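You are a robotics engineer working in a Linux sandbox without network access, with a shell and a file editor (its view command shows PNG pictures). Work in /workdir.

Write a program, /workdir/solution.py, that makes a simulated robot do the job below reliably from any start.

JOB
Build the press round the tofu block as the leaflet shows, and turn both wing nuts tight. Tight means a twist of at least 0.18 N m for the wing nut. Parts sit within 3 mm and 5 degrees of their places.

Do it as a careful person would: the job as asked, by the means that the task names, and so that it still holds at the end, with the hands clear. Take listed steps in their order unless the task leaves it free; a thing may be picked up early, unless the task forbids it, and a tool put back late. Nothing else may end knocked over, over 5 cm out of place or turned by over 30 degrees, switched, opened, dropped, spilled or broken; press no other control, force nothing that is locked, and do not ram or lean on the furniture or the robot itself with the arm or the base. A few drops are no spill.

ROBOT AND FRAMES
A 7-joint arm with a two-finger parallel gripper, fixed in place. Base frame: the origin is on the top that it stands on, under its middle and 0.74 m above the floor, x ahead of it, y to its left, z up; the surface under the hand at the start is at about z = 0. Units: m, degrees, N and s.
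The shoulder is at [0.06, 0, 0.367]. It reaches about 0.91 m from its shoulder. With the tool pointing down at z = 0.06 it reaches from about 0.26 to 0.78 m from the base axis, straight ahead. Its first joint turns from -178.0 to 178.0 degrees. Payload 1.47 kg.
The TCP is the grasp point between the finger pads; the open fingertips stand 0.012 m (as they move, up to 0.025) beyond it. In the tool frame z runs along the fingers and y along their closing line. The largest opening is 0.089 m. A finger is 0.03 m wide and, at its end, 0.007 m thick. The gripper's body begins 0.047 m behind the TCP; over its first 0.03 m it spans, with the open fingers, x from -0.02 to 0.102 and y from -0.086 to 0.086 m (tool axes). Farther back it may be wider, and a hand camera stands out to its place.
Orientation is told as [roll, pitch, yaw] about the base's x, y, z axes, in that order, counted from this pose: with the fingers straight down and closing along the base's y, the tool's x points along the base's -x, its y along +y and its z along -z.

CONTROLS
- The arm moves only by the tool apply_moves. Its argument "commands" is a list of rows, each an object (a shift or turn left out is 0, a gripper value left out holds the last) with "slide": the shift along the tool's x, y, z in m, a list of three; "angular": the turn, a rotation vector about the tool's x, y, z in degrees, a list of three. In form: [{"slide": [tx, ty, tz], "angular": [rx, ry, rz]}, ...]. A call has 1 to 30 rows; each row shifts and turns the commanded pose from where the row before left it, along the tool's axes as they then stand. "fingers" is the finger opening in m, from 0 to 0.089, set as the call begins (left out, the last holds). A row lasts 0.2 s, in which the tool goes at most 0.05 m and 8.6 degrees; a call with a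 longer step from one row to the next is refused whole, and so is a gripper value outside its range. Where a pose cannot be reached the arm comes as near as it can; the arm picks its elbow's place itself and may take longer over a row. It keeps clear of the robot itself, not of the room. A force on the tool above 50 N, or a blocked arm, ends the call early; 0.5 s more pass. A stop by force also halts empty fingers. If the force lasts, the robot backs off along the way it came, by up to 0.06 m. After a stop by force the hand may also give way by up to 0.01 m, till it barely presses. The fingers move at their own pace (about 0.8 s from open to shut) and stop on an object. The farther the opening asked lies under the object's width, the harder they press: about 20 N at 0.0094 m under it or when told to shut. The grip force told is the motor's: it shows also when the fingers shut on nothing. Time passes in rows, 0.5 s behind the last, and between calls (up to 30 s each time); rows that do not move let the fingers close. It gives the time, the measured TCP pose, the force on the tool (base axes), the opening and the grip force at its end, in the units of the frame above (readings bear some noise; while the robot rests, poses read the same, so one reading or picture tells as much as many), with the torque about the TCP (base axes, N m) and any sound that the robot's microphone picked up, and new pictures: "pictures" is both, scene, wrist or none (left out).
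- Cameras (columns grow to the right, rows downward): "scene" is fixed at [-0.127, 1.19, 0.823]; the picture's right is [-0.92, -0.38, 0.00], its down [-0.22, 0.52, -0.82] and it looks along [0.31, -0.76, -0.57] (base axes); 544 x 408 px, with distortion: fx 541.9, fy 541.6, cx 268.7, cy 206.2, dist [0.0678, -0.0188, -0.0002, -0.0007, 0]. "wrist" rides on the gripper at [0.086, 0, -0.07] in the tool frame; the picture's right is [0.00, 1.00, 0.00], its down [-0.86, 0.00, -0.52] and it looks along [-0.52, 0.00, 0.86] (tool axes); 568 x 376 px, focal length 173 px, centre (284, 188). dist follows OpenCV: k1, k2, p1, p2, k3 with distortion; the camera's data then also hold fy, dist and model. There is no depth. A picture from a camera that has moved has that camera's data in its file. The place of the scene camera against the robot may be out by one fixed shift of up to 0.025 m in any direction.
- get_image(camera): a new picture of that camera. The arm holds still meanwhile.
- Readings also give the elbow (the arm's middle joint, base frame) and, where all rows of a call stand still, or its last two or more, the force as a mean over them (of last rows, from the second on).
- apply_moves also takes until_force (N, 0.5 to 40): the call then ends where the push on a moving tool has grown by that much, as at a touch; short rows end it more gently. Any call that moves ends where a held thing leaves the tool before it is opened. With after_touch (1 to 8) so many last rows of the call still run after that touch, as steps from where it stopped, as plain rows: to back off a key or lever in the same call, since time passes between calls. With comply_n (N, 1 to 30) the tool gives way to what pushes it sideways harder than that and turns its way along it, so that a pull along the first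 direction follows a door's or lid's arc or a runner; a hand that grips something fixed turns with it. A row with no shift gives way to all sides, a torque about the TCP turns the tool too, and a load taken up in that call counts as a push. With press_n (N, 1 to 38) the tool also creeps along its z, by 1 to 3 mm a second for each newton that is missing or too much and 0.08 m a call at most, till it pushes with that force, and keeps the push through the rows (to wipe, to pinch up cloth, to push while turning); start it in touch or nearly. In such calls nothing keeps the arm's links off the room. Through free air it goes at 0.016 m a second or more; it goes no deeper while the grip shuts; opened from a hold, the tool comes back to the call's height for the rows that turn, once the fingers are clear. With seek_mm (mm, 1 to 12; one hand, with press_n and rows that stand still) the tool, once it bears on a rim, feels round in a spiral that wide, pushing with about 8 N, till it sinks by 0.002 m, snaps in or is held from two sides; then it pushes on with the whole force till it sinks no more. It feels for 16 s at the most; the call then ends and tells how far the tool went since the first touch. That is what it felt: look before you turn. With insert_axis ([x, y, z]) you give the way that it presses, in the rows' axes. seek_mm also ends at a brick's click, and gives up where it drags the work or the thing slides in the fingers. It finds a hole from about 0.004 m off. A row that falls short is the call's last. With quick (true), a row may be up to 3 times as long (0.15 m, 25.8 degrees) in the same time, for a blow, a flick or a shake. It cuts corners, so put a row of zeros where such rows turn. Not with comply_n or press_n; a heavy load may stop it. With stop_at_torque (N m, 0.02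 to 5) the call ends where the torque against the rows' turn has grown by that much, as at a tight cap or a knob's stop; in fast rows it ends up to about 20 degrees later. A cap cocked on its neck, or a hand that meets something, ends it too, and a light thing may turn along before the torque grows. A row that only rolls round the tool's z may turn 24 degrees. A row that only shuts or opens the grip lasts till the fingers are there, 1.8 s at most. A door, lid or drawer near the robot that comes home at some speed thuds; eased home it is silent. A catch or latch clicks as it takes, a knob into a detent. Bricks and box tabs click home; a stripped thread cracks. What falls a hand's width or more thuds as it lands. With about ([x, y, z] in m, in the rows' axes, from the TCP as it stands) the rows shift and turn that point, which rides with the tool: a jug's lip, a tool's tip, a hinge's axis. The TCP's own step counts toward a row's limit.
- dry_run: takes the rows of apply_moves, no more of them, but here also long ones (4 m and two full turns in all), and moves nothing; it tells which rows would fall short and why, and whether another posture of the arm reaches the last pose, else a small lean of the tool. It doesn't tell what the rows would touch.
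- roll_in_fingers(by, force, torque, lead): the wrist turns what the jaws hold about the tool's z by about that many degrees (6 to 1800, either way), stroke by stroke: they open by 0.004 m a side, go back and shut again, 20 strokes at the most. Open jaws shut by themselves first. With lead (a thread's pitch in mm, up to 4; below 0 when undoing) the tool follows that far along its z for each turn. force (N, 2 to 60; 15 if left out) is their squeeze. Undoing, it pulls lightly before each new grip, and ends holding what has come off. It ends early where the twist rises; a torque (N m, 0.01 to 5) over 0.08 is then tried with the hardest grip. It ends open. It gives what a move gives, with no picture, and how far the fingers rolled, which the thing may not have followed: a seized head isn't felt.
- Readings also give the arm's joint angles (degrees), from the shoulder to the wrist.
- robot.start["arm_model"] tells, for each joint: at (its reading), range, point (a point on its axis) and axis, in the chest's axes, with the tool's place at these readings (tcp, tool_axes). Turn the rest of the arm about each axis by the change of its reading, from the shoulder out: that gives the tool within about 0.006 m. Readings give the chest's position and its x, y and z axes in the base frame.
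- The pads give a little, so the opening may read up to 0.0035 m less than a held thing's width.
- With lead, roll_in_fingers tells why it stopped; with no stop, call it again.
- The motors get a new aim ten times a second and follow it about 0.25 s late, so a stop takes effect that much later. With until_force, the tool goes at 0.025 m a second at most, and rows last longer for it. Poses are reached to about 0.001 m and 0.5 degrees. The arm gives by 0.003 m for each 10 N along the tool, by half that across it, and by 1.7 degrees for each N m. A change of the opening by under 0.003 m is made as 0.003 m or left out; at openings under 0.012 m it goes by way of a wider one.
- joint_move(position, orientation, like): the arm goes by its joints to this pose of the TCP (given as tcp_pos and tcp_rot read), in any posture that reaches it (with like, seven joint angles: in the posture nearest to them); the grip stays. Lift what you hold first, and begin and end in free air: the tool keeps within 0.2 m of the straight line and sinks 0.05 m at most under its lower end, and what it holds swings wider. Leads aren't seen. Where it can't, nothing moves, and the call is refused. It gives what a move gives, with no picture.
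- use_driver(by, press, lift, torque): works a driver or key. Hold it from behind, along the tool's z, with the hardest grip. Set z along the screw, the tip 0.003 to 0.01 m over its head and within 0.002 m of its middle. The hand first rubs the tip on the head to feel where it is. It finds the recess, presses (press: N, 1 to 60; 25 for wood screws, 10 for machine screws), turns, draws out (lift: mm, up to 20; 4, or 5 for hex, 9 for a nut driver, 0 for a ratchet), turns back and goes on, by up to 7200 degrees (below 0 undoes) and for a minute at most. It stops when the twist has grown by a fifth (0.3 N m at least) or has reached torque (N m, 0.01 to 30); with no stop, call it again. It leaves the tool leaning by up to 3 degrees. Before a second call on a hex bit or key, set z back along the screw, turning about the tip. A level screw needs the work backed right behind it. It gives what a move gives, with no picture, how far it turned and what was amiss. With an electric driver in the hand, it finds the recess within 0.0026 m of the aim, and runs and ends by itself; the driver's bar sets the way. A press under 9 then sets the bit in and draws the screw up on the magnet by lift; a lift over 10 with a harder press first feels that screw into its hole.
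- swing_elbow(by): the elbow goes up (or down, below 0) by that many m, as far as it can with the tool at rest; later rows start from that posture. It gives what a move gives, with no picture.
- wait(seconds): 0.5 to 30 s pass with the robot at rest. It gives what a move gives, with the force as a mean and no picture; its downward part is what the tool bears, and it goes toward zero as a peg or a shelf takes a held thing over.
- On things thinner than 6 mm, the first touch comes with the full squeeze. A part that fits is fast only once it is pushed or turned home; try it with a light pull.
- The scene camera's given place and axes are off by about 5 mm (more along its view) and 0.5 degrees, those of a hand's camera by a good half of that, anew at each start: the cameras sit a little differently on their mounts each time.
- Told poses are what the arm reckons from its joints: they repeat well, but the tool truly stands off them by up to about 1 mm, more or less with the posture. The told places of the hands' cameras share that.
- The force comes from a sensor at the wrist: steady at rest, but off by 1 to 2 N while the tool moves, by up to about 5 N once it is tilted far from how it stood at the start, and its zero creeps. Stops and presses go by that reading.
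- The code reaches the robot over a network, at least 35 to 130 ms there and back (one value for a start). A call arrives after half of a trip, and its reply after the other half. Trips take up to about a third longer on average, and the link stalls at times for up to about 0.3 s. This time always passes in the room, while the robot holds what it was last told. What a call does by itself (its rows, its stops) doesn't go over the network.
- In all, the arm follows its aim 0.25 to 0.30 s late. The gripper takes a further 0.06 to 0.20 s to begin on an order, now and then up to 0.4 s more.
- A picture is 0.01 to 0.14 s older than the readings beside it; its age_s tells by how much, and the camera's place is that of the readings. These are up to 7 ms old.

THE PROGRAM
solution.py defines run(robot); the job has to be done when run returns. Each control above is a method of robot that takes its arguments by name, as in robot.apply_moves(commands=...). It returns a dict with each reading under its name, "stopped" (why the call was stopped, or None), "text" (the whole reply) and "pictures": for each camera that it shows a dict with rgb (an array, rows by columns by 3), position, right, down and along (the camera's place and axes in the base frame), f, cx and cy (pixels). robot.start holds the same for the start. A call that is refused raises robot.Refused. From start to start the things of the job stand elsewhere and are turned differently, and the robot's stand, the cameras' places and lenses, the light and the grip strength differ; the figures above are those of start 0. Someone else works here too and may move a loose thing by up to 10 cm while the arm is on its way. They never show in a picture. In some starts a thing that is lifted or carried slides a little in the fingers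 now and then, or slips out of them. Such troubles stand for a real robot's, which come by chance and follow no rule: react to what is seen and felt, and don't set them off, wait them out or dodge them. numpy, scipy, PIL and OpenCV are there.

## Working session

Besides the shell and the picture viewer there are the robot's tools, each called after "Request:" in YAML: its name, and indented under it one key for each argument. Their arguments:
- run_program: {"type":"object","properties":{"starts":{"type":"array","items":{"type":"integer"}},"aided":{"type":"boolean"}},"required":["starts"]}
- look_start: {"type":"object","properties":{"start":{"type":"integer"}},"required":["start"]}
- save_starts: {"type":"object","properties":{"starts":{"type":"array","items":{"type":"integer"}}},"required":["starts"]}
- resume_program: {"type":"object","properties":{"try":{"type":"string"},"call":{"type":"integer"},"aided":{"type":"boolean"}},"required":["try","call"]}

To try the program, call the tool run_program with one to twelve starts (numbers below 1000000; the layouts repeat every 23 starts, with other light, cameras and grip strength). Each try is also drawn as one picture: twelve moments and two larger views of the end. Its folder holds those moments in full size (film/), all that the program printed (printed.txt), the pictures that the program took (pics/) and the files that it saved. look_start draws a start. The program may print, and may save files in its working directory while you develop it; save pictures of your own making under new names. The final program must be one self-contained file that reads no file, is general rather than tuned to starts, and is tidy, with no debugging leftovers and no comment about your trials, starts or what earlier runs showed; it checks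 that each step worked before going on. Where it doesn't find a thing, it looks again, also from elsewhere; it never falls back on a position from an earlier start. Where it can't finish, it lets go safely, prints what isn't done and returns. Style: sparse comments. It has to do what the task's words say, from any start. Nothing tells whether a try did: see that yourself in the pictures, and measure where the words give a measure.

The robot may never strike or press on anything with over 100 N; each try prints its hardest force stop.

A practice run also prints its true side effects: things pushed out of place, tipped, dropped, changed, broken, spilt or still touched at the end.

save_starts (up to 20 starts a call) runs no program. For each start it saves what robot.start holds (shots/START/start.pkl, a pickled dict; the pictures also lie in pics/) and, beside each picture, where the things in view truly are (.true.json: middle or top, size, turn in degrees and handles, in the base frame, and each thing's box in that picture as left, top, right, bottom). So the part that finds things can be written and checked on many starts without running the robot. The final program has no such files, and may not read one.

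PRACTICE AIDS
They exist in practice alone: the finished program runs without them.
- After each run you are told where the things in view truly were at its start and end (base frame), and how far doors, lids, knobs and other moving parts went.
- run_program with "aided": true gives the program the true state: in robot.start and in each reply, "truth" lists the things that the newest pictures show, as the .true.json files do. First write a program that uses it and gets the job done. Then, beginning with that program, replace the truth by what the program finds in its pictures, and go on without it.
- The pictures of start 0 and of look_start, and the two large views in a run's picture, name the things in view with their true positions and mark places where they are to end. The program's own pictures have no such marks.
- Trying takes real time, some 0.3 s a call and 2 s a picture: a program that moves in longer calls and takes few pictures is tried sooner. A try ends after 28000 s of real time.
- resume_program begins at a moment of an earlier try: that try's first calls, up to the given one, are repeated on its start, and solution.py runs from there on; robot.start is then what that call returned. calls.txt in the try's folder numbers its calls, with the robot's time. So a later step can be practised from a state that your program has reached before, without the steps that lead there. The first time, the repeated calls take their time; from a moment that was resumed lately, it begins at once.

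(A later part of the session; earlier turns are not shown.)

```bash
cd /workdir; cat src/d_arm.py src/f_plan.py
```

```text
# ---------------------------------------------------------------- the arm

SHOULDER = np.array([0.06, 0.0, 0.367])
UPPER_ARM, FOREARM, WRIST = (0.293, 0.0525), (0.3425, 0.0775), (0.2468, 0.076)  # length and offset
TOOL_DOWN = np.diag([-1.0, 1.0, -1.0])
WIDE_OPEN = 0.089


class Failed(Exception):
    """A step didn't work."""


class Lost(Failed):
    """A part isn't where it was thought to be."""


def pointing_down(p, camera_side):
    """The tool at p, fingers down, with its camera toward the given heading."""
    return Pose(p, turn(Z, camera_side + 180) @ TOOL_DOWN)


def around_shoulder(azimuth, radius, z):
    return SHOULDER * [1, 1, 0] + turn(Z, azimuth) @ [radius, 0, z]


def reach_of(p):
    return np.linalg.norm((p - SHOULDER)[:2])


def outward(p):
    return unit((p - SHOULDER) * [1, 1, 0])


def dot(a, b):
    return (a * b).sum(-1, keepdims=True)


def tool_at(joints):
    links = [0 * X, 0 * X, 0 * X, (UPPER_ARM[1], 0, UPPER_ARM[0]), (-FOREARM[1], 0, FOREARM[0]), 0 * X,
             (-WRIST[1], 0, WRIST[0])]
    pose = Pose(SHOULDER)
    for link, axis, angle in zip(links, itertools.cycle((Z, Y)), joints):
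        pose = pose @ Pose(link, turn(axis, angle))
    return pose @ Pose(R=turn(Z, 180))


def postures(tool):
    """The elbow-up joint angles that reach a tool pose, and each one's loads: 0 at ease, 1 at a limit."""
    def angle(a, b, axis):
        return np.arctan2(dot(np.cross(a, b), axis), dot(a, b))

    def link_axis(link, length, offset):
        return unit(link * length + np.cross(elbow_axis, link) * offset)

    roll, branch = (column.reshape(-1, 1) for column in np.meshgrid(np.radians(np.arange(-168, 169, 2)), SIGNS))
    offset, hinge = tool.x * np.cos(roll) - tool.y * np.sin(roll), -tool.y * np.cos(roll) - tool.x * np.sin(roll)
    wrist = tool.p - SHOULDER - WRIST[0] * tool.z - WRIST[1] * offset
    upper, fore, span = np.hypot(*UPPER_ARM), np.hypot(*FOREARM), np.sqrt(dot(wrist, wrist))

    # The elbow lies on a circle round the line to the wrist, where the forearm is square to the wrist's hinge.
    line, along_line = wrist / span, (upper ** 2 - fore ** 2 + span ** 2) / (2 * span)
    radius, across = np.sqrt(np.abs(upper ** 2 - along_line ** 2)), unit(hinge - line * dot(hinge, line))
    slant = np.arctan2(radius, span - along_line) + np.arctan2(FOREARM[1], FOREARM[0])
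    aside = dot(hinge, line) / np.maximum(dot(hinge, across), 1e-9) / np.tan(slant)
    spoke = across * aside + np.cross(line, across) * branch * np.sqrt(np.abs(1 - aside ** 2))
    elbow = line * along_line + spoke * radius

    elbow_axis = unit(np.cross(elbow, wrist))
    upper_axis, fore_axis = link_axis(elbow, UPPER_ARM[0], -UPPER_ARM[1]), link_axis(wrist - elbow, *FOREARM)
    side = unit(np.cross(Z, upper_axis))
    side *= np.where(dot(side, elbow_axis) < 0, -1, 1)
    joints = np.degrees(np.hstack([angle(Y, side, Z), angle(Z, upper_axis, side), angle(side, elbow_axis, upper_axis),
                                   angle(upper_axis, fore_axis, elbow_axis) % (2 * np.pi),
                                   angle(elbow_axis, hinge, fore_axis), angle(fore_axis, tool.z, hinge), roll]))
    swung, flipped = np.abs(elbow_axis[:, 2:]), joints[:, 5:6] < 10
    loads = np.hstack([(joints - [0, 0, 0, 104.5, 0, 42, 0]) / [172, 112, 120, 64, 170, 125, 170],
                       0.95 * flipped, np.sqrt(swung / 0.7)])
    loads[:, 3:4] += 0.25 * swung * ~flipped  # The robot draws a swung elbow back up, which folds it further.
    elbow_up = dot(elbow_axis, np.cross(Z, wrist))[:, 0] > 0
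    usable = elbow_up & (np.abs(np.hstack([aside, along_line / upper, loads[:, :7]])) < 1).all(1)
    return joints[usable], np.abs(loads[usable])


def posture(tool):
    """The easiest joint angles for a tool pose, and their greatest load."""
    joints, loads = postures(tool)
    if not len(joints):
        return None, np.inf
    easiest = (loads ** 8).sum(1).argmin()
    return joints[easiest], loads[easiest].max()


def posture_for(path, now, inertia):
    """The joint angles from which the tool can best go along a path. inertia favours those near the present ones."""
    costs, after = np.zeros(1), None
    for tool in path[::-1]:
        joints, loads = postures(tool)
        if not len(joints):
            raise Failed("a pose is out of reach")
        onward = 0 if after is None else (costs + cdist(joints, after, "sqeuclidean") / 150).min(1)
        costs, after = onward + (loads ** 8).sum(1) + loads[:, 2] ** 2 + loads[:, -1] ** 4, joints
    change = inertia * (((after - now) / 180) ** 2).sum(1) + 0.5 * (after[:, 5] * now[5] < 0)
    return after[np.argmin(costs / len(path) + change)]


def joint_routes(start, goal):
    """Ways between two postures, as lists of postures: the straight one, then ones that draw the arm in."""
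    def drawn_in(share, shoulder):
        q = start + (goal - start) * share
        plumb = np.degrees(np.arctan(np.tan(np.radians(30 - shoulder)) * np.cos(np.radians(q[4]))))
        return np.array([q[0], shoulder, q[2], 150, q[4], plumb, q[6]])

    stations = [(0.5,), (0, 1), (0, 0.5, 1), (0, 0.25, 0.5, 0.75, 1)]
    return [[start, goal]] + [[start, *(drawn_in(share, shoulder) for share in shares), goal]
                              for shares in stations for shoulder in (-10, -22, -35)]


def between(a, b, share):
    return Pose(a.p + (b.p - a.p) * share, a.R @ cv2.Rodrigues(cv2.Rodrigues(a.R.T @ b.R)[0] * share)[0])


def steps(a, b, stride=0.045, twist=8.0):
    n = int(max(a.distance(b) / stride, a.angle(b) / twist)) + 1
    return [between(a, b, (i + 1) / n) for i in range(n)]


class Arm:
    """The robot's controls in the base frame. aim is the commanded pose, pose the measured one."""

    def __init__(self, robot):
        self.robot = robot
        self._read(robot.start)
        self.aim = self.pose

    def _read(self, reply):
        self.reply = reply
        turned = Rotation.from_euler("xyz", reply["tcp_rot"], degrees=True).as_matrix()
        self.pose = Pose(reply["tcp_pos"], turned @ TOOL_DOWN)
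        self.joints, self.opening = np.array(reply["joint angles"]), reply["gripper_width"]
        self.force, self.torque = np.array(reply["ft_force"]), np.array(reply["ft_torque"])
        self.squeeze, self.stopped = reply["gripper_force"], reply["stopped"]

    def _rows(self, path):
        """The rows for a path, rounded as the robot does it, and the pose at which they end."""
        rows, end = [], self.aim
        for pose in path:
            move = end.inv() @ pose
            slide, angular = move.p.round(4), Rotation.from_matrix(move.R).as_rotvec(degrees=True).round(1)
            rows.append({"slide": slide.tolist(), "angular": angular.tolist()})
            end = end @ Pose(slide, turn(angular, np.linalg.norm(angular)))
        return rows, end

    def follow(self, path, **options):
        """Runs through the poses, one row each. Tells whether the tool got to the last."""
        for part in (path[i:i + 30] for i in range(0, len(path), 30)):
            rows, end = self._rows(part)
            try:
                self._read(self.robot.apply_moves(commands=rows, **options))
            except self.robot.Refused as reason:
                raise Failed(f"the robot refused a move ({reason})") from reason
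            if self.stopped or self.pose.distance(end) > 5 * MM or self.pose.angle(end) > 3:
                passed = [self.pose]
                if "row's line" in str(self.stopped):
                    passed = [p for a, b in zip([self.aim] + part, part) for p in steps(a, b, 0.2 * MM, 0.2)]
                self.aim = min(passed, key=lambda p: p.distance(self.pose) + MM * p.angle(self.pose))
                return False
            self.aim = end
        return True

    def line(self, goal, stride=0.045, **options):
        return self.follow(steps(self.aim, goal, stride), **options)

    def move(self, goal, stride=0.045, **options):
        if not self.line(goal, stride, **options):
            raise Failed(f"the hand didn't get there ({self.stopped or 'out of reach'})")

    def shift(self, by, stride=0.045, **options):
        return self.line(self.aim.shifted(by), stride, **options)

    def rest(self, rows=2, **options):
        self.follow([self.aim] * rows, **options)

    def press_down(self, force, **options):
        self.rest(press_n=force, insert_axis=(-self.aim.R[2]).tolist(), **options)
        self.aim = self.pose

    def grip(self, opening):
        self.rest(1, fingers=float(np.clip(opening, 0, WIDE_OPEN)))

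    def swing_to(self, joints, splits=3):
        """Goes straight to a posture by the joints, in shorter legs where the robot refuses a long one.

        Tells whether the robot found a way."""
        goal = tool_at(joints)
        angles = Rotation.from_matrix(goal.R @ TOOL_DOWN).as_euler("xyz", degrees=True)
        try:
            self._read(self.robot.joint_move(position=goal.p.tolist(), orientation=angles.tolist(),
                                             like=joints.tolist()))
        except self.robot.Refused:
            return splits > 0 and all(self.swing_to(q, splits - 1) for q in ((self.joints + joints) / 2, joints))
        self.aim = goal
        if self.stopped or self.pose.distance(goal) > 5 * MM:
            self.aim = self.pose
            raise Failed(f"the arm stopped on its way ({self.stopped})")
        return True


# ---------------------------------------------------------------- choosing grasps

CRUISE = 0.21
CLOSE_IN = 0.17  # the reach at which the hand gets in the way of the arm's own column
LEVEL = 30  # the tilt up to which a part counts as upright
RIGHTS_ITSELF = {NUT: 32, COLLAR: 40, TOFU: 48, BAR: 52, LID: 56}  # the tilt from which a part falls upright
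STOP, SHOVE, SHAKY = 12, 1.5, 5  # the costs of putting a part down anew, of pushing it aside and of a doubtful grip
LAST_RESORT = 100  # the cost of a shove that only makes room
WRIST_SKIN = unit(np.vstack([box(1, 1, 1), np.eye(3), -np.eye(3)])) * 0.065


def overhead(tool, z=CRUISE):
    """The pose at the travelling height from which the tool comes down to a pose."""
    return Pose(around_shoulder(heading(tool.p - SHOULDER), min(reach_of(tool.p), 0.66), max(z, tool.p[2])), tool.R)


class Room:
    """The things on the bench as upright blocks, to keep the hand clear of them."""

    def __init__(self, bench, but=None):
        self.bench, self.blocks = bench, []
        self.slopes = [thing for thing in bench.fixtures if thing.kind is LEAFLET]
        for kind, pose in bench.things(but):
            for piece in [] if kind is LEAFLET else [kind.corners] if kind is NUT else kind.pieces:
                middle, size, yaw = cv2.minAreaRect(np.float32(pose(piece)[:, :2]))
                top = Pose([*middle, pose(piece)[:, 2].max()], turn(Z, yaw))
                self.blocks.append((top.inv(), np.array([*size, 0]) / 2))

    def gap(self, points, enough=0.015):
        """The least distance of the points from any thing, up to enough."""
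        middle, extent = (points.min(0) + points.max(0)) / 2, np.linalg.norm(np.ptp(points[:, :2], axis=0)) / 2
        for frame, half in self.blocks:
            if np.linalg.norm(frame(middle)[:2]) < extent + half.sum() + enough:
                local = frame(points[points[:, 2] < enough - frame.p[2]])
                local[:, :2] = np.abs(local[:, :2])
                enough = np.linalg.norm(np.maximum(local - half, 0), axis=1).min(initial=enough)
        margins = 5 * MM + points[:, 2] / 5
        return min([enough] + [(kind.distance(pose.inv()(points)) - margins).min() for kind, pose in self.slopes])

    def cost(self, tool, *openings):
        """How awkward a pose of the hand is; infinite where it can't be taken."""
        joints, strain = posture(tool)
        if strain >= 1 or reach_of(tool.p - 0.33 * tool.z) > max(0.52, reach_of(tool.p) + 0.13):
            return np.inf
        wrist = WRIST_SKIN - WRIST[0] * Z - WRIST[1] * turn(Z, -joints[6])[:, 0]
        points = tool(np.vstack([finger_skin(round(opening / MM)) for opening in openings] + [HOUSING, wrist]))
        low = points[points[:, 2] < 0.012]
        gap = self.gap(points)
        if gap < 1.5 * MM or np.any(low[:, 2] < self.bench.floor(low, MM) - 0.5 * MM):
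            return np.inf
        return 2 * strain ** 6 + (4 * MM / gap) ** 1.5 + (CLOSE_IN / reach_of(tool.p - 0.15 * tool.z)) ** 12


class Grasp:
    """A pose of the tool on a part, in the part's frame. A direct one is fit for bringing the part to its seat."""

    def __init__(self, tool, width, play, cost, direct):
        self.tool, self.width, self.opening = tool, width * MM, (width + play) * MM
        self.cost, self.direct = cost, direct


class Shove(Grasp):
    """The pose from which the shut fingers move a part along a stroke, which is given in the base frame.

    They push it from behind, or drag it by bearing on its top."""

    def __init__(self, tool, stroke, cost, drag):
        super().__init__(tool, 0, 0, SHOVE + cost, False)
        self.stroke, self.drag = stroke, drag


def pinch(point, camera_side, width, depth, pitch=0, lean=0):
    """The tool with its fingertips depth mm beyond a point, at an opening of width mm."""
    R = pointing_down(point, camera_side).R @ turn(X, lean) @ turn(Y, pitch)
    return Pose(point - R[:, 2] * (fingertip(width * MM) - depth * MM), R)


@functools.cache
def upright_grasps(kind):
    def family(width, play, depths, pitches=(0,), shifts=(0,), sides=(0, 180), extra=0.0):
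        for side, depth, pitch, shift in itertools.product(sides, depths, pitches, shifts):
            cost = extra + min((pitch / 25) ** 2, abs(pitch) / 20) + abs(shift) / 25 + (depths[0] - depth) / 8
            point = kind.high * Z + turn(Z, side) @ X * shift * MM
            direct = kind is not NUT or pitch == shift == 0
            yield Grasp(pinch(point, side, width, depth, pitch), width, play, cost, direct)

    if kind is TOFU:
        by_the_ends = [family(87.5, 1.5, (28 - abs(pitch) / 10,), (pitch,), (-pitch / 6,), (90, 270), 2)
                       for pitch in range(-50, 51, 5)]
        return [*family(55, 12, (28,), (0, -10, 10, -20, 20, 30), (0, -10, 10)), *itertools.chain(*by_the_ends)]
    if kind is LONG_SIDE:
        shifts = 0, -15, 15, -30, 30
        return [*family(10, 12, (14,), shifts=shifts), *family(10, 12, (11.5,), (-12, 12), shifts, extra=0.2)]
    if kind is SHORT_SIDE:
        return [*family(10, 10, (10,), (-20, 20, -26, 26), (0, -4, 4, -8, 8))]
    if kind is LID:
        return [*family(26, 14, (18, 13), (0, -15, 15, -30, 30)),
                *family(56, 14, (18, 13), (0, -15, 15, -30, 30), sides=(90, 270), extra=0.5)]
    if kind is BAR:
        return [*family(30, 14, (13, 10), (0, -10, 10), (0, -15, 15, -30, 30))]
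    if kind is COLLAR:
        return [*family(24, 12, (10,), shifts=(0, -7, 7), sides=range(0, 360, 15)),
                *family(24, 12, (8,), (-10, 10), sides=range(0, 360, 15), extra=0.5)]
    return [*family(42, 12, (18, 13, 9), (0, -15, 15), (0, -8, 8), sides=(90, 270))]


def closing_lines(kind, pose):
    """The lines along which the fingers could close on a part, each with whether it runs diagonally."""
    if kind in (NUT, COLLAR):
        start = heading(pose.z if LEVEL < pose.tilt < 180 - LEVEL else pose.x)
        return [(yaw % 180 > 0, turn(Z, start + yaw) @ Y) for yaw in range(0, 360, 15)]
    return [(False, sign * axis) for axis in pose.R.T for sign in SIGNS if abs(axis[2]) < 0.75]


def rate_pinch(points, flat_faces):
    """How two pads meet a part whose surface points are given in mm from the middle of the fingertips.

    Returns a cost for meeting it askew, at a slope or barely, the middle of the grip and its width."""
    def between_pads(margin):
        return points[(np.abs(points[:, 0]) < 15 + margin) & (points[:, 2] < max(margin, -1))]

    within = between_pads(-2)
    if len(within) < 10 or np.ptp(within[:, 1]) > 78 or points[np.abs(points[:, 0]) < 35, 2].min() < -62:
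        return np.inf, 0, 0
    near, far = (within[y > y.max() - 0.7][:, ::2] for y in (within[:, 1], -within[:, 1]))
    width = np.ptp(within[:, 1])
    skew = np.degrees(np.arctan2(np.linalg.norm(near.mean(0) - far.mean(0)), width))
    slope = np.ptp(between_pads(2)[:, 1]) - width
    barely = 8 / min(len(near), len(far)) if flat_faces else np.abs([near[:, 0].mean(), far[:, 0].mean()]).max() / 12
    return (skew / 15) ** 2 + (slope / 1.5) ** 2 + barely ** 4, within[:, 1].max() - width / 2, width


def lying_grasps(kind, pose, floor):
    """Grasps on a part however it lies."""
    surface, small = pose(kind.surface), kind in (NUT, COLLAR)
    shifts = np.arange(-20, 21, 4) * MM if small else np.linspace(-0.9, 0.9, 13) * kind.radius
    pitches = (0, -15, 15) if small else range(-60, 61, 15)
    for (diagonal, line), shift in itertools.product(closing_lines(kind, pose), shifts):
        up = unit(Z - line * line[2])
        frame = Pose(pose.p, np.stack([np.cross(line, up), line, up], 1)) @ Pose(shift * X)
        column = frame.inv()(surface)
        column = column[np.abs(column[:, 0]) < 15 * MM]
        if not len(column) or np.ptp(column[:, 1]) > 0.095:
            continue
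        low, high = column.min(0), column.max(0)
        level = max(low[2] - 6 * MM, high[2] - {COLLAR: 18, TOFU: 28, BAR: 22}.get(kind, 45) * MM)
        for pitch in pitches:
            tips = frame @ pointing_down(Z * (level + 15 * MM * np.sin(np.radians(abs(pitch)))), 0)
            tips = tips @ Pose(R=turn(Y, pitch))
            corners = tips(box(15, (low[1] / MM - 12, low[1] / MM, high[1] / MM, high[1] / MM + 12), (0,)))
            tips = tips.shifted(up * max(0, (floor(corners, 2 * MM) - corners[:, 2]).max()) / up[2])
            cost, middle, width = rate_pinch(tips.inv()(surface) / MM, not small)
            if cost < 8:
                tool = pose.inv() @ tips @ Pose([0, middle * MM, -fingertip(width * MM)])
                shaky = diagonal or (small and width * MM < 1.8 * kind.high[0])
                cost += 2 * SHAKY * shaky + abs(shift) / 0.05 + (pitch / (8 if small else 60)) ** 2
                yield Grasp(tool, width, 10, cost, False)


def ways_down(kind, grasp):
    """How a part held so can be put down to advantage: what that costs, which of its directions is up when it is
    let go, and which is up once it has come to rest."""
    halfway = {LONG_SIDE: (X, -X), SHORT_SIDE: (X, -X), NUT: (Y, -Y)}.get(kind, ())
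    stances = [(0, Z)] + [(0, -Z)] * (kind in REVERSIBLE) + [(STOP, up) for up in halfway]
    hand = grasp.tool(np.vstack([finger_skin(round(grasp.width / MM)), HOUSING]))
    for cost, up in stances:
        slant, most = angle_between(up, -grasp.tool.z), 0 if cost else RIGHTS_ITSELF.get(kind, 0)
        tipped = [(tilt, turn(np.cross(grasp.tool.z, up), tilt) @ up)
                  for tilt in range(0, most + 1, 4) if 0 <= slant - tilt < 75]
        clear = [(cost + tilt / 10 + ((slant - tilt) / 60) ** 4, tip, up) for tilt, tip in tipped
                 if (hand @ tip).min() > (kind.corners @ tip).min() - 2 * MM]
        yield from sorted(clear, key=first)[:5]


class Planner:
    """Finds how to take a part so that it gets to one of its seats, if need be by way of a stop on the bench.

    It shuns the poses of the tool that have led to mishaps."""

    def __init__(self, bench, thing, mishaps=()):
        self.bench, self.thing, self.kind, self.room = bench, thing, thing.kind, Room(bench, thing)
        self.mishaps, self.best_seat = mishaps, functools.cache(self._best_seat)

    def distrust(self, tool):
        return 4 * sum(bad.angle(tool) < 8 and bad.distance(tool) < 0.01 for bad in self.mishaps)

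    def hand_cost(self, tool, *openings):
        return self.room.cost(tool, *openings) + self.distrust(tool)

    def _best_seat(self, grasp):
        """The cost and the pose of the easiest free seat for a part held so."""
        turns = range(0, 360, 15 if self.kind in (COLLAR, NUT) else 180)
        stroke = [Pose(R=turn(Z, yaw)) @ grasp.tool for yaw in ((0, -90, -180) if self.kind is NUT else (0,))]
        seats = self.bench.seats_under(self.thing) or self.bench.free_seats(self.kind)
        poses = [seat @ Pose(R=turn(Z, yaw)) for seat in seats for yaw in turns]
        costs = [max(self.hand_cost(self.bench.base.pose @ pose @ tool, grasp.opening) for tool in stroke)
                 for pose in poses]
        return min(costs), poses[np.argmin(costs)]

    def spots(self):
        """Level, empty places on and between the boards, nearby and at an easy reach."""
        corners = np.vstack([pose(kind.corners) for kind, pose in self.bench.boards + [self.bench.base]])
        area = cv2.convexHull(np.float32(corners[:, :2]))
        scored = []
        for spot in level_grid(self.bench.base.pose.p, 0, 0.025, 24).reshape(-1, 3):
            levels = self.bench.floor(spot + circle(0, 45, 0, 12))
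            if cv2.pointPolygonTest(area, spot[:2], False) > 0 and levels.min() == levels.max() < 0.02:
                gap, way = self.room.gap(spot[None], 0.15), np.linalg.norm((spot - self.thing.pose.p)[:2])
                score = gap - abs(reach_of(spot) - 0.4) / 2 - way / 6
                scored += [(score, Pose(spot + levels[0] * Z))] * int(gap > 0.035)
        return [pose.p for _, pose in itertools.islice(apart(scored, 0.06), 4 if self.kind.radius < 0.03 else 8)]

    def fits_there(self, pose):
        points = pose(self.kind.surface[::3])
        return np.ptp(self.bench.floor(points)) == 0 and self.room.gap(points) > 0.012

    def best_grasp(self, pose, bias=lambda tool: 0, best=np.inf):
        """The cost and the grasp that is best for the part at a pose."""
        def onward(grasp):
            seated = self.best_seat(grasp)[0] if grasp.direct else np.inf
            if seated < STOP:
                return seated
            unturned = STOP + 2 if self.kind in RIGHTS_ITSELF else 3 * STOP
            return min(seated, STOP + min(map(first, ways_down(self.kind, grasp)), default=unturned))

        chosen, upright = None, upright_grasps(self.kind) if pose.tilt < 2 * LEVEL else []
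        for least, choice in (0, upright), (STOP, lying_grasps(self.kind, pose, self.bench.floor)):
            if least >= best:
                break
            for cost, grasp in sorted(((grasp.cost + bias(pose @ grasp.tool), grasp) for grasp in choice), key=first):
                if cost + least >= best:
                    break
                cost += 0 if grasp.direct else onward(grasp)
                if cost < best:
                    cost += self.hand_cost(pose @ grasp.tool, grasp.width, grasp.opening)
                if cost < best and grasp.direct:
                    cost += onward(grasp)
                if cost < best:
                    best, chosen = cost, grasp
        return best, chosen

    def shoves(self, pose, lane, length):
        """The ways in which the fingers can move the part along a lane's x axis."""
        ahead = (lane.inv() @ pose)(self.kind.surface)
        ahead = ahead[np.abs(ahead[:, 1]) < 17 * MM]
        for side in -90, 0, 90, 180:
            fingers = pinch(0 * Z, side, 0, 0)(finger_skin(0))
            sole = fingers[fingers[:, 2] < MM]
            back = ahead[:, 0].min() - fingers[fingers[:, 2] < ahead[:, 2].max(), 0].max() - 4 * MM
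            floor = max(self.bench.floor(lane(sole + x * X), 2 * MM).max() for x in (back, back + 1.5 * length))
            for lift in 1.5 * MM, 14 * MM:
                met = ahead[ahead[:, 2] > floor + lift + 3 * MM, 0]
                if len(met):
                    tool = pose.inv() @ lane @ pinch(np.array([back, 0, floor + lift]), side, 0, 0)
                    stroke = lane.x * (met.min() - sole[:, 0].max() - back + length)
                    yield Shove(tool, stroke, (side % 180 == 0) + 50 * lift, False)
            for lead in (0, 0.6 * ahead[:, 0].max()) if self.kind not in (NUT, TOFU) else ():
                under = ahead[np.all(np.abs(ahead - lead * X)[:, :2] < sole[:, :2].max(0), axis=1), 2]
                if len(under):
                    tool = pose.inv() @ lane @ pinch(np.array([lead, 0, under.max()]), side, 0, 0)
                    yield Shove(tool, lane.x * length, 0.5, True)

    def slides(self, pose):
        """The free lanes from a pose: how cramped the part would be at each one's end, its pose there, and shoves."""
        kind, floor, surface = self.kind, self.bench.floor, pose(self.kind.surface[::3])
        others = self.bench.things(self.thing)
        least = np.clip(clearance(surface, others) - 1.5 * MM, -4 * MM, MM)
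        for yaw in heading(pose.x) + np.arange(0, 360, 15):
            lane = Pose(pose.p * [1, 1, 0], turn(Z, yaw))
            for length in (0.025, 0.04, 0.06) + (0.085, 0.11, 0.14, 0.17, 0.2) * int(kind.radius > 0.05):
                track = np.vstack([surface + lane.x * (length - short) for short in (0, 0.008, 0.016)])
                if clearance(track, others) < least or np.any(track[:, 2] < floor(track) - 4 * MM):
                    break
                moved = pose.shifted(lane.x * length)
                end = kind.resting(kind.levelled(moved), floor(moved.p))
                end = end if clearance(end(kind.surface[::3]), others) > 0 else moved
                around = np.vstack([end(kind.corners) + offset for offset in circle(0, 25, 0, 8)])
                cramped = 8 * np.mean(floor(around) > floor(end.p)) - 50 * self.room.gap(around, 0.04)
                cramped += 3 * length ** 0.5 + 10 * max(0, reach_of(end.p) - 0.55)
                yield cramped, end, self.shoves(pose, lane, length)

    def first_move(self, pose, bias=lambda tool: 0):
        """The cost and the best grasp, or a shove where that leads to a surer one and topples nothing."""
        best, chosen = self.best_grasp(pose, bias)
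        sound = chosen and chosen.cost + self.distrust(pose @ chosen.tool) < SHAKY and best < 2 * STOP
        if sound or (self.kind in (LONG_SIDE, SHORT_SIDE) and abs(pose.y[2]) < 0.1):
            return best, chosen
        options = [(cramped + shove.cost + bias(pose @ shove.tool) + self.distrust(pose @ shove.tool), shove, end)
                   for cramped, end, shoves in self.slides(pose) for shove in shoves]
        rated = []
        for _, shove, end in sorted(options, key=first):
            if end in rated or len(rated) >= (4 if best < LAST_RESORT else 24):
                continue
            tool = pose @ shove.tool
            strain = max(self.hand_cost(tool.shifted(share * shove.stroke), 0) for share in (0, 0.5, 1))
            cost = shove.cost + bias(tool) + strain / 2
            if cost < np.inf:
                rated.append(end)
                onward, grasp = self.best_grasp(end, best=best - cost - 0.5)
                cost += onward if grasp else LAST_RESORT + 0.2 / end.distance(pose)
                if cost < best:
                    best, chosen = cost, shove
        return best, chosen

    def stop(self, grasp, pose):
        """How to put down a part that is held at a pose, and how it will then rest."""
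        ways, as_it_is = list(ways_down(self.kind, grasp)), (0, pose.R[2], pose.R[2])
        for choice in [way for way in ways if way[0] < STOP], [way for way in ways if way[0] >= STOP], [as_it_is]:
            options = []
            for spot, yaw, (cost, *ups) in itertools.product(self.spots, range(0, 360, 15), choice):
                put = turn(Z, yaw) @ swing(ups[0], Z)
                put, rest = (self.kind.resting(Pose(spot, R), spot[2]) for R in (put, swing(put @ ups[1], Z) @ put))
                if self.fits_there(rest):
                    cost += self.hand_cost(put.shifted(2 * MM * Z) @ grasp.tool, grasp.opening)
                    cost += 2 * put.distance(pose) + put.angle(pose) / 180
                    options.append((cost, put, right_way_up(self.kind, rest)))
            best, chosen = np.inf, None
            for cost, put, rest in sorted(options, key=first)[:20]:
                cost += self.room.cost(overhead(put @ grasp.tool), grasp.opening)
                onward, next_grasp = self.best_grasp(rest, best=best - cost) if cost < best else (0, None)
                if next_grasp:
                    best, chosen = cost + onward, (put, rest)
            if chosen:
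                return chosen
        raise Failed(f"there is no place to put the {self.kind.name} down")
```

```bash
cd /workdir; cat src/c_fit.py src/c_gind.py; cat mk.sh; cat dev/trace.py
```

```text
# ---------------------------------------------------------------- pictures and edge fitting

def silhouette(shape, outlines):
    mask = np.zeros(shape, np.uint8)
    for outline in outlines:
        cv2.fillConvexPoly(mask, cv2.convexHull((np.clip(outline, -9999, 9999) * 8).astype(np.int32)), 1, shift=3)
    return mask


def steepest(image):
    return np.percentile(np.hypot(*np.gradient(image[:len(image) * 2 // 3].mean(2))), 98) + 1e-9


class View:
    """A wrist picture with the pose of the camera that took it."""

    def __init__(self, picture, camera, tool, opening):
        self.rgb, self.camera, self.tool, self.opening = picture["rgb"], camera, tool, opening
        self.focal, self.middle = picture["f"], np.array([picture["cx"], picture["cy"]]) - 0.5
        self.tone = cv2.GaussianBlur(self.rgb.astype(np.float32) + 25, (0, 0), 0.6)
        sharpness = steepest(np.log(self.tone)) / steepest(cv2.GaussianBlur(np.log(self.tone), (0, 0), 1.5))
        self.gain = np.clip((1.9 / sharpness) ** 2, 1, 1.8)  # Makes up for a soft lens.
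        self.colours = np.log(self.tone) @ np.float32([[1, 0, 0], [-1, 1, 1], [0, -1, 0]])
        hand = [self.project(tool(piece)) for piece in finger_pieces(opening) + [box(30, 50, (-80, -50))]]
        self.clear = 1 - cv2.dilate(silhouette(self.rgb.shape[:2], hand), np.ones((5, 5)))

    def project(self, points):
        local = (np.asarray(points) - self.camera.p) @ self.camera.R
        return self.middle + self.focal * local[..., :2] / np.maximum(local[..., 2:], 1e-4)

    def cast(self, points, z):
        """Where the lines of sight through the points meet a level."""
        eye = self.camera.p
        return eye + (points - eye) * (eye[2] - z) / np.maximum(eye[2] - points[:, 2:], 0.01)

    def covered(self, things):
        """A mask of the pixels that the things take up."""
        return silhouette(self.clear.shape, [self.project(pose(piece)) for kind, pose in things for piece in kind.pieces
                                             if self.camera.inv()(pose(piece))[:, 2].min() > 0])

    def shows(self, pixels, border=3):
        size = np.array(self.clear.shape[::-1])
        inside = np.all((pixels >= border) & (pixels <= size - 1 - border), axis=-1)
        at = np.clip(pixels, 0, size - 1).round().astype(int)
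        return inside & (self.clear[at[..., 1], at[..., 0]] > 0)

    def sees(self, points, things):
        """Which of the points are in the picture and not hidden by the things."""
        seen = self.shows(self.project(points))
        for kind, pose in things:
            seen[seen] = ~kind.hides(pose.inv()(points[seen]), pose.inv()(self.camera.p))
        return seen


def sample(image, pixels):
    pixels = np.clip(pixels, -9, 9999).astype(np.float32)
    return cv2.remap(image, pixels[..., 0], pixels[..., 1], cv2.INTER_LINEAR, borderMode=cv2.BORDER_REPLICATE)


class Edges:
    """The edge points of a posed solid that a view shows, and the picture's edges next to them."""

    def __init__(self, view, solid, pose, others, reach):
        index = solid.edges_seen_from(pose.inv()(view.camera.p))
        points = pose(solid.points[index])
        keep = view.sees(points, others)
        self.view, self.index, self.points = view, index[keep], points[keep]
        self.pixels = view.project(self.points)
        run = view.project(self.points + solid.stretches[self.index] @ pose.R.T / 2) - self.pixels
        self.length = np.minimum(np.linalg.norm(run, axis=1), 1.5)
        self.normals = unit(run)[:, ::-1] * [1, -1]
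        self.offset = self.strength = np.zeros(len(run))
        if len(run):
            self._search(unit(run), solid.kind[self.index], reach)

    def _search(self, run, kind, reach):
        steps = np.arange(-2 * reach - 4, 2 * reach + 5) / 2
        line = self.pixels[:, None] + steps[:, None] * self.normals[:, None]
        tone = sum(sample(self.view.tone, line + k * run[:, None]) for k in (-1, 0, 1))
        tone /= np.sqrt(tone.mean(1, keepdims=True) * tone.min(1, keepdims=True))
        step = np.sqrt(((tone[:, 4:-2] - tone[:, 2:-4]) ** 2).mean(2))
        ridge = (tone[:, 3:-3] - (tone[:, 6:] + tone[:, :-6]) / 2).mean(2)
        response = np.where(kind[:, None] == STEP, step, np.maximum(ridge * kind[:, None], 0))
        before, at, after, steps = response[:, :-2], response[:, 1:-1], response[:, 2:], steps[4:-4]
        peaks = at * ((at >= before) & (at > after))
        best = np.arange(len(at)), (np.minimum(peaks, 0.08) * np.exp(-(steps / reach) ** 2)).argmax(1)
        bend = np.maximum(2 * at[best] - before[best] - after[best], 1e-9)
        self.offset = steps[best[1]] + np.clip((after[best] - before[best]) / bend / 4, -0.25, 0.25)
        self.strength = np.clip((peaks[best] * self.view.gain - 0.012) / 0.04, 0, 1)

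    def slopes(self):
        """How many pixels each point moves across its edge for a metre along each axis."""
        camera = self.view.camera
        local = (self.points - camera.p) @ camera.R
        back = -(self.normals * local[:, :2]).sum(1, keepdims=True) / local[:, 2:]
        return np.hstack([self.normals, back]) * self.view.focal / local[:, 2:] @ camera.R.T

    def agreement(self, within=0.8):
        return self.strength * np.exp(-(self.offset / within) ** 2)


def edges_of_group(view, solid, pose, riders, others, reach):
    group = [(solid, pose)] + [(kind, pose @ offset) for kind, offset in riders]
    return [Edges(view, *member, [*others, *group[:i], *group[i + 1:]], reach) for i, member in enumerate(group)]


def robust_step(jacobian, offsets, weights, stiffness, pull, scale):
    step = np.zeros(len(pull))
    for _ in range(4):
        w = weights / (1 + ((offsets - jacobian @ step) / scale) ** 2) ** 2
        step = np.linalg.solve(jacobian.T * w @ jacobian + stiffness, jacobian.T * w @ offsets - stiffness @ pull)
    return step


def nudged(pose, step):
    return Pose(pose.p + step[:3], cv2.Rodrigues(step[3:6])[0] @ pose.R)


FREE = (20, 20, 20, 30, 30, 30)
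FLAT = (20, 20, 0.1, 0.01, 0.01, 30)
TIPPED = (20, 20, 0.3, 8, 8, 30)
PROPPED = (20, 20, 6, 10, 10, 30)
SEATED = (5, 5, 1, 1.5, 1.5, 10)


def fit(solid, pose, views, others=(), slack=FREE, reaches=(6, 4, 3, 2, 2), axes=np.eye(3), riders=()):
    """Moves a solid, with the things that ride on it, onto the pictures' edges.

    slack is its freedom along and about the axes (mm, degrees).
    Returns the pose and the share of the edges that the pictures bear out."""
    frame = np.kron(np.eye(2), axes)
    stiffness = frame @ np.diag((np.array(slack) * np.repeat([MM, np.pi / 180], 3)) ** -2.0) @ frame.T
    moved, score = np.zeros(6), 0.0
    for reach in reaches if views else ():
        found = [edges for view in views for edges in edges_of_group(view, solid, pose, riders, others, reach)]
        points, slopes, offsets, length, strength, agreement = (
            np.concatenate(c) for c in zip(*[(e.points, e.slopes(), e.offset, e.length, e.strength, e.agreement())
                                             for e in found]))
        if len(points) < 12:
            return pose, 0.0
        step = robust_step(np.hstack([slopes, np.cross(points - pose.p, slopes)]), offsets, length * strength,
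                           stiffness, moved, reach / 2)
        pose, moved, score = nudged(pose, step), moved + step, agreement @ length / length.sum()
    return pose, score


def calibrate(base, seat, views, reaches=(5, 4, 3, 3, 2, 2, 2, 2)):
    """Fits the base and the camera's seat on its mount together. Returns both, and the fit's score."""
    slack = np.array([*FLAT, 5, 5, 8, 0.7, 0.7, 0.7]) * np.tile(np.repeat([MM, np.pi / 180], 3), 2)
    cameras, score = [view.camera for view in views], 0.0
    moved = np.concatenate([np.zeros(6), seat.p, cv2.Rodrigues(seat.R)[0].ravel()])
    for reach in reaches:
        rows = []
        for view, camera in zip(views, cameras):
            eye = view.camera = camera @ seat
            e = Edges(view, BASE, base, (), reach)
            slopes = e.slopes()
            jacobian = [slopes, np.cross(e.points - base.p, slopes),
                        -slopes @ eye.R, -np.cross(e.points - eye.p, slopes) @ eye.R]
            rows.append((np.hstack(jacobian), e.offset, e.length, e.strength, e.agreement()))
        jacobian, offsets, length, strength, agreement = map(np.concatenate, zip(*rows))
        step = robust_step(jacobian, offsets, length * strength, np.diag(slack ** -2.0), moved, reach / 2)
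        base, seat, moved = nudged(base, step), nudged(seat, step[6:]), moved + step
        score = agreement @ length / length.sum()
    for view, camera in zip(views, cameras):
        view.camera = camera
    return base, seat, score


def best_fit(solid, starts, views, *settings, **options):
    """The fit from the first of several poses, unless one from another is clearly better."""
    fits = [fit(solid, start, views, *settings, **options) for start in starts]
    best = max(fits, key=second)
    return best if best[1] > fits[0][1] + 0.04 else fits[0]


def by_bores(pose, views, others=()):
    """Slides the bar along its length till its bores lie on dark spots. Returns the pose, and how dark they are."""
    shifts = np.arange(-45, 46)[:, None] * MM * X
    total, weight = 0.3, 3
    for view, x in itertools.product(views, (-STUD_X, STUD_X)):
        face = np.copysign(8, pose.inv()(view.camera.p)[2])
        inner, outer = (pose(circle(x, radius, face, 8) + shifts[:, None]) for radius in (2, 9))
        within, around = (sample(view.colours, view.project(ring))[..., 2] for ring in (inner, outer))
        size = np.prod(np.ptp(view.project(inner), axis=1), axis=1)
        worth = np.minimum(4 * size, 15) * view.sees(inner[:, 0], others)
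        total, weight = total + worth * np.clip(np.sort(around)[:, 1] - within.mean(1), 0, 1), weight + worth
    best = np.argmax(total / weight - 2 * np.abs(shifts[:, 0]))
    return pose @ Pose(shifts[best]), (total / weight)[best]


def way_out(tool):
    """The steepest direction in which the pads slide off a part."""
    return unit(Z - tool.y * tool.y[2])


def fit_in_hand(kind, pose, view):
    """Fits a held part, which can slide down and swivel between the pads."""
    tool, up = view.tool, way_out(view.tool)
    across, slack = np.cross(tool.y, up), (3, 0.5, 2, 0.5, 3, 0.5)
    slides = [0 * up, -5 * up, -10 * up]
    if kind is not NUT:
        faces = [np.cross(np.cross(pose.z, tool.y), pose.z), pose.z] if kind is COLLAR else pose.R.T
        face = max(faces, key=lambda axis: abs(axis @ tool.y))
        pose = pose.turned(swing(face * np.sign(face @ tool.y), tool.y), tool.p)
        pose, slack = pose.shifted(tool.y * (tool.y @ (tool.p - pose.p))), (3, 0.5, 1, 0.3, 1, 0.5)
    if kind in (NUT, COLLAR) and abs(pose.z[2]) > 0.95:
        slack = 0.3, 0.3, 2, 0.3, 0.7, 0.5
    if kind is LONG_SIDE and abs(pose.y @ tool.y) > 0.9:
        slack = 1, 0.5, 1, 0.2, 0.2, 0.5
    if kind is SHORT_SIDE and abs(pose.y @ tool.y) > 0.9:
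        slack, slides = (0.5, 0.5, 1, 0.2, 0.2, 0.5), slides[:1]
    starts = [pose.shifted(slide * MM) for slide in slides]
    if kind is BAR:
        starts += [pose.turned(turn(tool.y, swivel), tool.p) for swivel in (-4, 4)]
        starts = [start @ Pose(shift * MM * X) for start in starts for shift in (0, -4, 4)]
        starts += [by_bores(pose, [view])[0]]
    return best_fit(kind, starts, [view], slack=slack, axes=np.stack([across, tool.y, up], 1))


# ---------------------------------------------------------------- finding things

def level_grid(spot, z, cell, half):
    ticks = np.arange(-half, half + 1) * cell
    return np.stack(np.broadcast_arrays(spot[0] + ticks, spot[1] + ticks[:, None], z), -1)


def views_of(spot, views, count=3, spread=0.03):
    """The views that show a spot best."""
    around = spot + spread * np.array([0 * X, X, -X, Y, -Y])
    worth = [view.shows(view.project(around)).mean() ** 2 / np.linalg.norm(view.camera.p - spot) for view in views]
    return [views[i] for i in np.argsort(worth)[::-1][:count] if worth[i] > 0.4]


def apart(found, distance, angle=360):
    """The scored poses that aren't like a better one, best first."""
    kept = []
    for score, pose in sorted(found, key=lambda item: -item[0]):
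        if all(pose.distance(other) > distance or pose.angle(other) > angle for other in kept):
            kept.append(pose)
            yield score, pose


def base_sightings(view, cell=2.5 * MM):
    """Where a view shows the base's white outline between its two dark grooves."""
    pattern = np.zeros((281, 281), np.float32)
    for tone, x, y in (0.8, 45, 29), (0, 43, 27), (-1, 75, (31, 41)), (-1, 75, (-41, -31)):
        pattern[silhouette(pattern.shape, [box(x, y, (0,))[:, :2] * 4 / cell + 140]) > 0] = tone
    grid = level_grid(view.tool.p, BASE_TOP * MM, cell, 150)
    tone = sample(view.colours[..., 2], view.project(grid))
    detail = (tone - cv2.GaussianBlur(tone, (0, 0), 3)) * view.shows(view.project(grid))
    for yaw in range(0, 180, 3):
        turned = cv2.warpAffine(pattern, cv2.getRotationMatrix2D((140, 140), -yaw, 1), pattern.shape)
        turned = cv2.GaussianBlur(turned, (0, 0), 3)[::4, ::4]
        match = cv2.matchTemplate(detail, turned - cv2.GaussianBlur(turned, (0, 0), 3), cv2.TM_CCORR)
        _, best, _, at = cv2.minMaxLoc(match / np.sqrt(cv2.blur(detail ** 2, (61, 61)) + 1e-3)[35:-35, 35:-35])
        yield best, Pose(grid[at[1] + 35, at[0] + 35], turn(Z, yaw)).at_height(0)


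def rough_calibration(views):
    """The base's pose and the shift of the camera on its mount that explain where each view shows the base."""
    apparent = [best_fit(BASE, [pose for _, pose in itertools.islice(apart(base_sightings(view), 2 * MM, 2), 4)],
                         [view], slack=(20, 20, 10, 0.01, 0.01, 30))[0] for view in views]
    effects = np.vstack([np.column_stack([X, Y, -view.camera.R]) for view in views])
    solution = np.linalg.lstsq(effects, np.concatenate([pose.p for pose in apparent]), rcond=None)[0]
    return Pose([*solution[:2], 0], apparent[0].R), Pose(solution[2:])


def press_sightings(base, riders, views):
    """For each turn of the base, the shift that best lays its edges and its riders' on the pictures' edges."""
    shifts, yaws, scores = level_grid(0 * X, 0, 4 * MM, 30).reshape(-1, 1, 3), range(-30, 31, 3), 0
    for view in views:
        found = edges_of_group(view, BASE, base, riders, (), 1)
        points, normals = (np.vstack(column)[::4] for column in zip(*[(e.points, e.normals) for e in found]))
        slope = np.dstack(np.gradient(cv2.GaussianBlur(view.colours[..., 2], (0, 0), 1))[::-1])
        across = (dot(sample(slope, view.project((points - base.p) @ turn(Z, -yaw) + base.p + shifts)), normals)
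                  for yaw in yaws)
        scores = scores + np.array([np.minimum(np.abs(values), 0.04).mean((1, 2)) for values in across])
    for yaw, row in zip(yaws, scores):
        yield row.max(), Pose(base.p + shifts[row.argmax(), 0], turn(Z, yaw) @ base.R)


def dark_spots(tone):
    ring = np.uint8(np.abs(np.hypot(*np.mgrid[-2:3, -2:3]) - 2) < 0.5)
    return cv2.dilate(np.clip(cv2.erode(tone, ring) - tone, 0, 0.4), np.ones((3, 3)))


def sightings(kind, rests, views, spot, radius, ignored=()):
    """For each way a thing could rest near a spot, the place where its outline best encloses its colour."""
    sizes = np.sort(kind.high - kind.low)
    cell = np.clip(np.sqrt(sizes[1] * sizes[2]) / 20, 1.8 * MM, 8 * MM)
    half, play = int(1.25 * kind.radius / cell) + 4, int(radius / cell) + 1
    level = spot[2] + 0.01
    grid = level_grid(spot, level, cell, half + play)
    pixels = [view.project(grid) for view in views]
    seen = np.float32([view.shows(at, 0) for view, at in zip(views, pixels)])
    maps = np.float32([kind.likeness(sample(view.colours, at)) * (1 - sample(view.covered(ignored), at))
                       for view, at in zip(views, pixels)])
    seen /= np.maximum(seen.sum(0), 1)
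    maps *= seen
    if not views or cv2.blur(maps.sum(0), (5, 5))[half:-half, half:-half].max() < 0.15:
        return
    spots = seen * [dark_spots(sample(view.colours, at)[..., 2]) for view, at in zip(views, pixels)]
    for rest, period in rests:
        height = spot[2] - (kind.corners @ rest[2]).min()
        for yaw in np.arange(0, period, 15 if kind.radius < 0.06 else 7.5):
            pose, contrast = Pose([*spot[:2], height], turn(Z, yaw) @ rest), 0
            for view, alike, dark in zip(views, maps, spots):
                shadows = [view.cast(pose(piece), level) for piece in kind.pieces]
                inside = silhouette((2 * half + 1,) * 2, [(s - spot)[:, :2] / cell + half for s in shadows])
                rim = inside - cv2.erode(inside, np.ones((9, 9)))
                ring = cv2.dilate(inside, np.ones((7, 7))) - inside
                kernel = np.float32(rim / max(rim.sum(), 1) - ring / max(ring.sum(), 1))
                contrast = contrast + cv2.matchTemplate(alike, kernel, cv2.TM_CCORR)
                if kind is BAR:
                    mouths = pose(box(STUD_X, (0,), (np.copysign(8, pose.inv()(view.camera.p)[2]),)))
                    for x, y in np.clip((view.cast(mouths, level) - spot)[:, :2] / cell + half, 0, 2 * half):
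                        contrast = contrast + dark[round(y):, round(x):][:2 * play + 1, :2 * play + 1]
            _, best, _, at = cv2.minMaxLoc(contrast)
            yield best, pose.shifted(np.array([at[0] - play, at[1] - play, 0]) * cell)


def colour_contrast(kind, pose, views, ignored):
    """How much more a posed thing has its colour than its surroundings do."""
    within, around = [], []
    for view in views:
        inside = view.covered([(kind, pose)])
        ring = cv2.dilate(inside, np.ones((7, 7))) & ~inside & ~view.covered(ignored)
        within += list(kind.likeness(view.colours[inside & view.clear > 0]))
        around += list(kind.likeness(view.colours[ring & view.clear > 0]))
    return np.mean(within) - np.mean(around) if within and around else 0.0


def lookalikes(kind, things):
    return [thing for thing in things if thing.kind in SEATS and kind.likeness(np.array(thing.kind.colour)) > 0.1]
#!/bin/bash
cd /workdir; if [ $# -eq 0 ]; then cat src/*.py > solution.py; else cat src/*.py dev/common.py "$@" > solution.py; fi; python3 -c "exec(open('solution.py').read())"

import time as _t, traceback as _tb
_N0=[0]; _B=[None]; _V=[]; _depth=[0]
def _fmt(a):
    if isinstance(a,Pose): return show(a)
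    if isinstance(a,Thing): return f'{getattr(a.kind,"name","?")} {show(a.pose)}'
    if isinstance(a,Kind): return a.name
    if isinstance(a,(float,np.floating)): return f'{a:.4g}'
    if isinstance(a,(int,str,bool,np.ndarray,np.bool_,type(None))): return str(a)
    if isinstance(a,tuple): return '('+', '.join(map(_fmt,a))+')'
    return '.'
_N={'tofu':'tofu block','lid':'press lid','bar':'press bar','collar':'black collar','wing nut':'wing nut','long side':'long mould side','short side':'short mould side','base':'tofu press base'}
_LAST={}
def _tr(th):
    T=[t for t in _LAST.get('truth') or [] if t['name']==_N.get(th.kind.name)]
    if not T: return ''
    t=min(T,key=lambda t:np.linalg.norm(th.pose.p-t['centre']))
    return f" TRUE d {((th.pose.p-t['centre'])*1000).round(1)} yaw {t['yaw']} tilt {t['tilt']}"
def _wrap(cls,name):
    f=getattr(cls,name)
    def g(self,*a,**k):
        _B[0]=self; ind=' '*_depth[0]; short=name in('recognise','inspect_grip','confirm','track_base')
        if not short: log(ind+'>',name,*[_fmt(x) for x in a],f'call {_LAST["n"]}')
        if name in('mount_part','insert','screw_down','line_up','take','put_down','tighten','approach','recover','inspect_press'): _S[(_LAST['n'],name)]=_full(self,a)
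        _depth[0]+=1
        try: r=f(self,*a,**k)
        except Exception as e: log(ind+'!',name,repr(e)[:200]); raise
        finally: _depth[0]-=1
        if name in('recognise',): log(ind+'=',name,_fmt(r),_fmt(a[0]),_tr(a[0]),f'v{len(_V)-1}')
        if name=='confirm': log(ind+'=',name,_fmt(r),show(self.bench.base.pose.inv()@a[0].pose),_tr(a[0]),f'v{len(_V)-1}')
        if name=='inspect_grip': log(ind+'=',name,_fmt(r),'vs grasp',show(self.grasp.tool@self.in_hand),_tr(self.held),f'v{len(_V)-1}')
        if name in('search_base','track_base'): log(ind+'=',name,_fmt(r),show(self.bench.base.pose),_tr(self.bench.base))
        if name in('survey_boards','look_round'):
            for t in self.bench.loose: log(ind+'   ',_fmt(t))
        if _V and name in('recognise','inspect_grip','track_base','confirm'): _V[-1]['after']=_state(self)
        return r
    setattr(cls,name,g)
_S={}
_KN={id(v):k for k,v in globals().items() if isinstance(v,Solid)}
def _pp(p): return p and (p.p.tolist(),p.R.tolist())
def _full(s,a):
    b=s.bench; L=lambda ts:[(_KN[id(t.kind)],_pp(t.pose)) for t in ts]; g=s.grasp
    return dict(base=_pp(b.base.pose),boards=L(b.boards),fixtures=L(b.fixtures),loose=L(b.loose),seated=L(b.seated),mount=_pp(s.mount),aim=_pp(s.arm.aim),
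        held=b.loose.index(s.held) if s.held in b.loose else None,in_hand=_pp(s.in_hand),grasp=g and (_pp(g.tool),float(g.width),float(g.opening),bool(g.direct)),seat=[_pp(x) for x in a if isinstance(x,Pose)])
def _restore(s,d):
    L=lambda ts:[Thing(globals()[k],Pose(*p)) for k,p in ts]; b=s.bench=Bench(Pose(*d['base']))
    b.boards,b.fixtures,b.loose,b.seated=L(d['boards']),L(d['fixtures']),L(d['loose']),L(d['seated']); s.mount=Pose(*d['mount']); s.arm.aim=Pose(*d['aim'])
    if d['held'] is not None:
        s.held=b.loose[d['held']]; s.in_hand=Pose(*d['in_hand']); t,w,o,n=d['grasp']; s.grasp=Grasp(Pose(*t),w/MM,(o-w)/MM,0,n)
    _B[0]=s
    return [Pose(*p) for p in d['seat']]
def _state(s): return s.bench and [(t.kind.name,t.pose.p,t.pose.R,t is getattr(s,'held',None)) for t in [s.bench.base]+s.bench.loose+s.bench.seated]
for _c in (Scout,)+tuple(Builder.__mro__[:-2]):
    for _n in list(_c.__dict__):
        if callable(_c.__dict__[_n]) and _n not in('__init__','risk','planner','look','rise','room','outline','hand','carry','come_close','finish','aloft','aim_at','check_grip','awkwardness','holding','height_over','release','withdraw','touch_down','parts_left','present_grasp'): _wrap(_c,_n)
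_look=Scout.look
def _lk(s):
    v=_look(s); h=getattr(s,'in_hand',None)
    _V.append(dict(png=cv2.imencode('.png',v.rgb)[1],f=v.focal,c=v.middle+0.5,cam=(v.camera.p,v.camera.R),tool=(v.tool.p,v.tool.R),w=v.opening,before=_state(s),in_hand=h and (h.p,h.R),truth=_LAST.get('truth'))); return v
Scout.look=_lk
class _R:
    def __init__(s,r): s.r=r; s.start=r.start; s.Refused=r.Refused; _LAST['n']=_N0[0]
    def __getattr__(s,n):
        def f(**k):
            _LAST['n']+=1
            try: r=getattr(s.r,n)(**k)
            except s.Refused as e: _LAST['n']-=1; log('   refused',n,e,np.round(k.get('like',0))); raise
            if n=='get_image': _LAST['truth']=r.get('truth')
            if n=='joint_move': log(' '*_depth[0]+'  j',_LAST['n'],'t',r['clock'],(np.array(r['tcp_pos'])*1000).round(),np.round(k['like']),np.round(np.subtract(r['joint angles'],k['like'])),'w',round(r['gripper_width']*1000,1),'g',r['gripper_force'],(r['stopped'] or '')[:60],*[l for l in r['text'].split('\n') if 'heard' in l])
            if n=='apply_moves':
                c=k['commands']; o={a:round(float(b),4) if isinstance(b,float) else b for a,b in k.items() if a not in('commands','insert_axis')}
                extra=[l for l in r['text'].split('\n') if 'sound' in l.lower() or 'heard' in l.lower() or 'note' in l.lower() or 'first touch' in l]
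                log(' '*_depth[0]+'  m',_LAST['n'],len(c),(np.sum([x['slide'] for x in c],0)*1000).round(1),o,'t',r['clock'],(np.array(r['tcp_pos'])*1000).round(1),r['tcp_rot'],'w',round(r['gripper_width']*1000,1),'g',r['gripper_force'],'F',r['ft_force'],'T',r['ft_torque'],(r['stopped'] or '')[:60],*[l[-32:] if 'first touch' in l else l for l in extra])
            return r
        return f
_run=run
def run(robot):
    t=_t.process_time()
    try: _run(_R(robot))
    except Exception: print(_tb.format_exc()[-900:])
    print('cpu',round(_t.process_time()-t),'pics',len(_V),'clock',_B[0].arm.reply['clock'])
    pickle.dump(_V,open('views.pkl','wb')); pickle.dump(_S,open('states.pkl','wb'))
```

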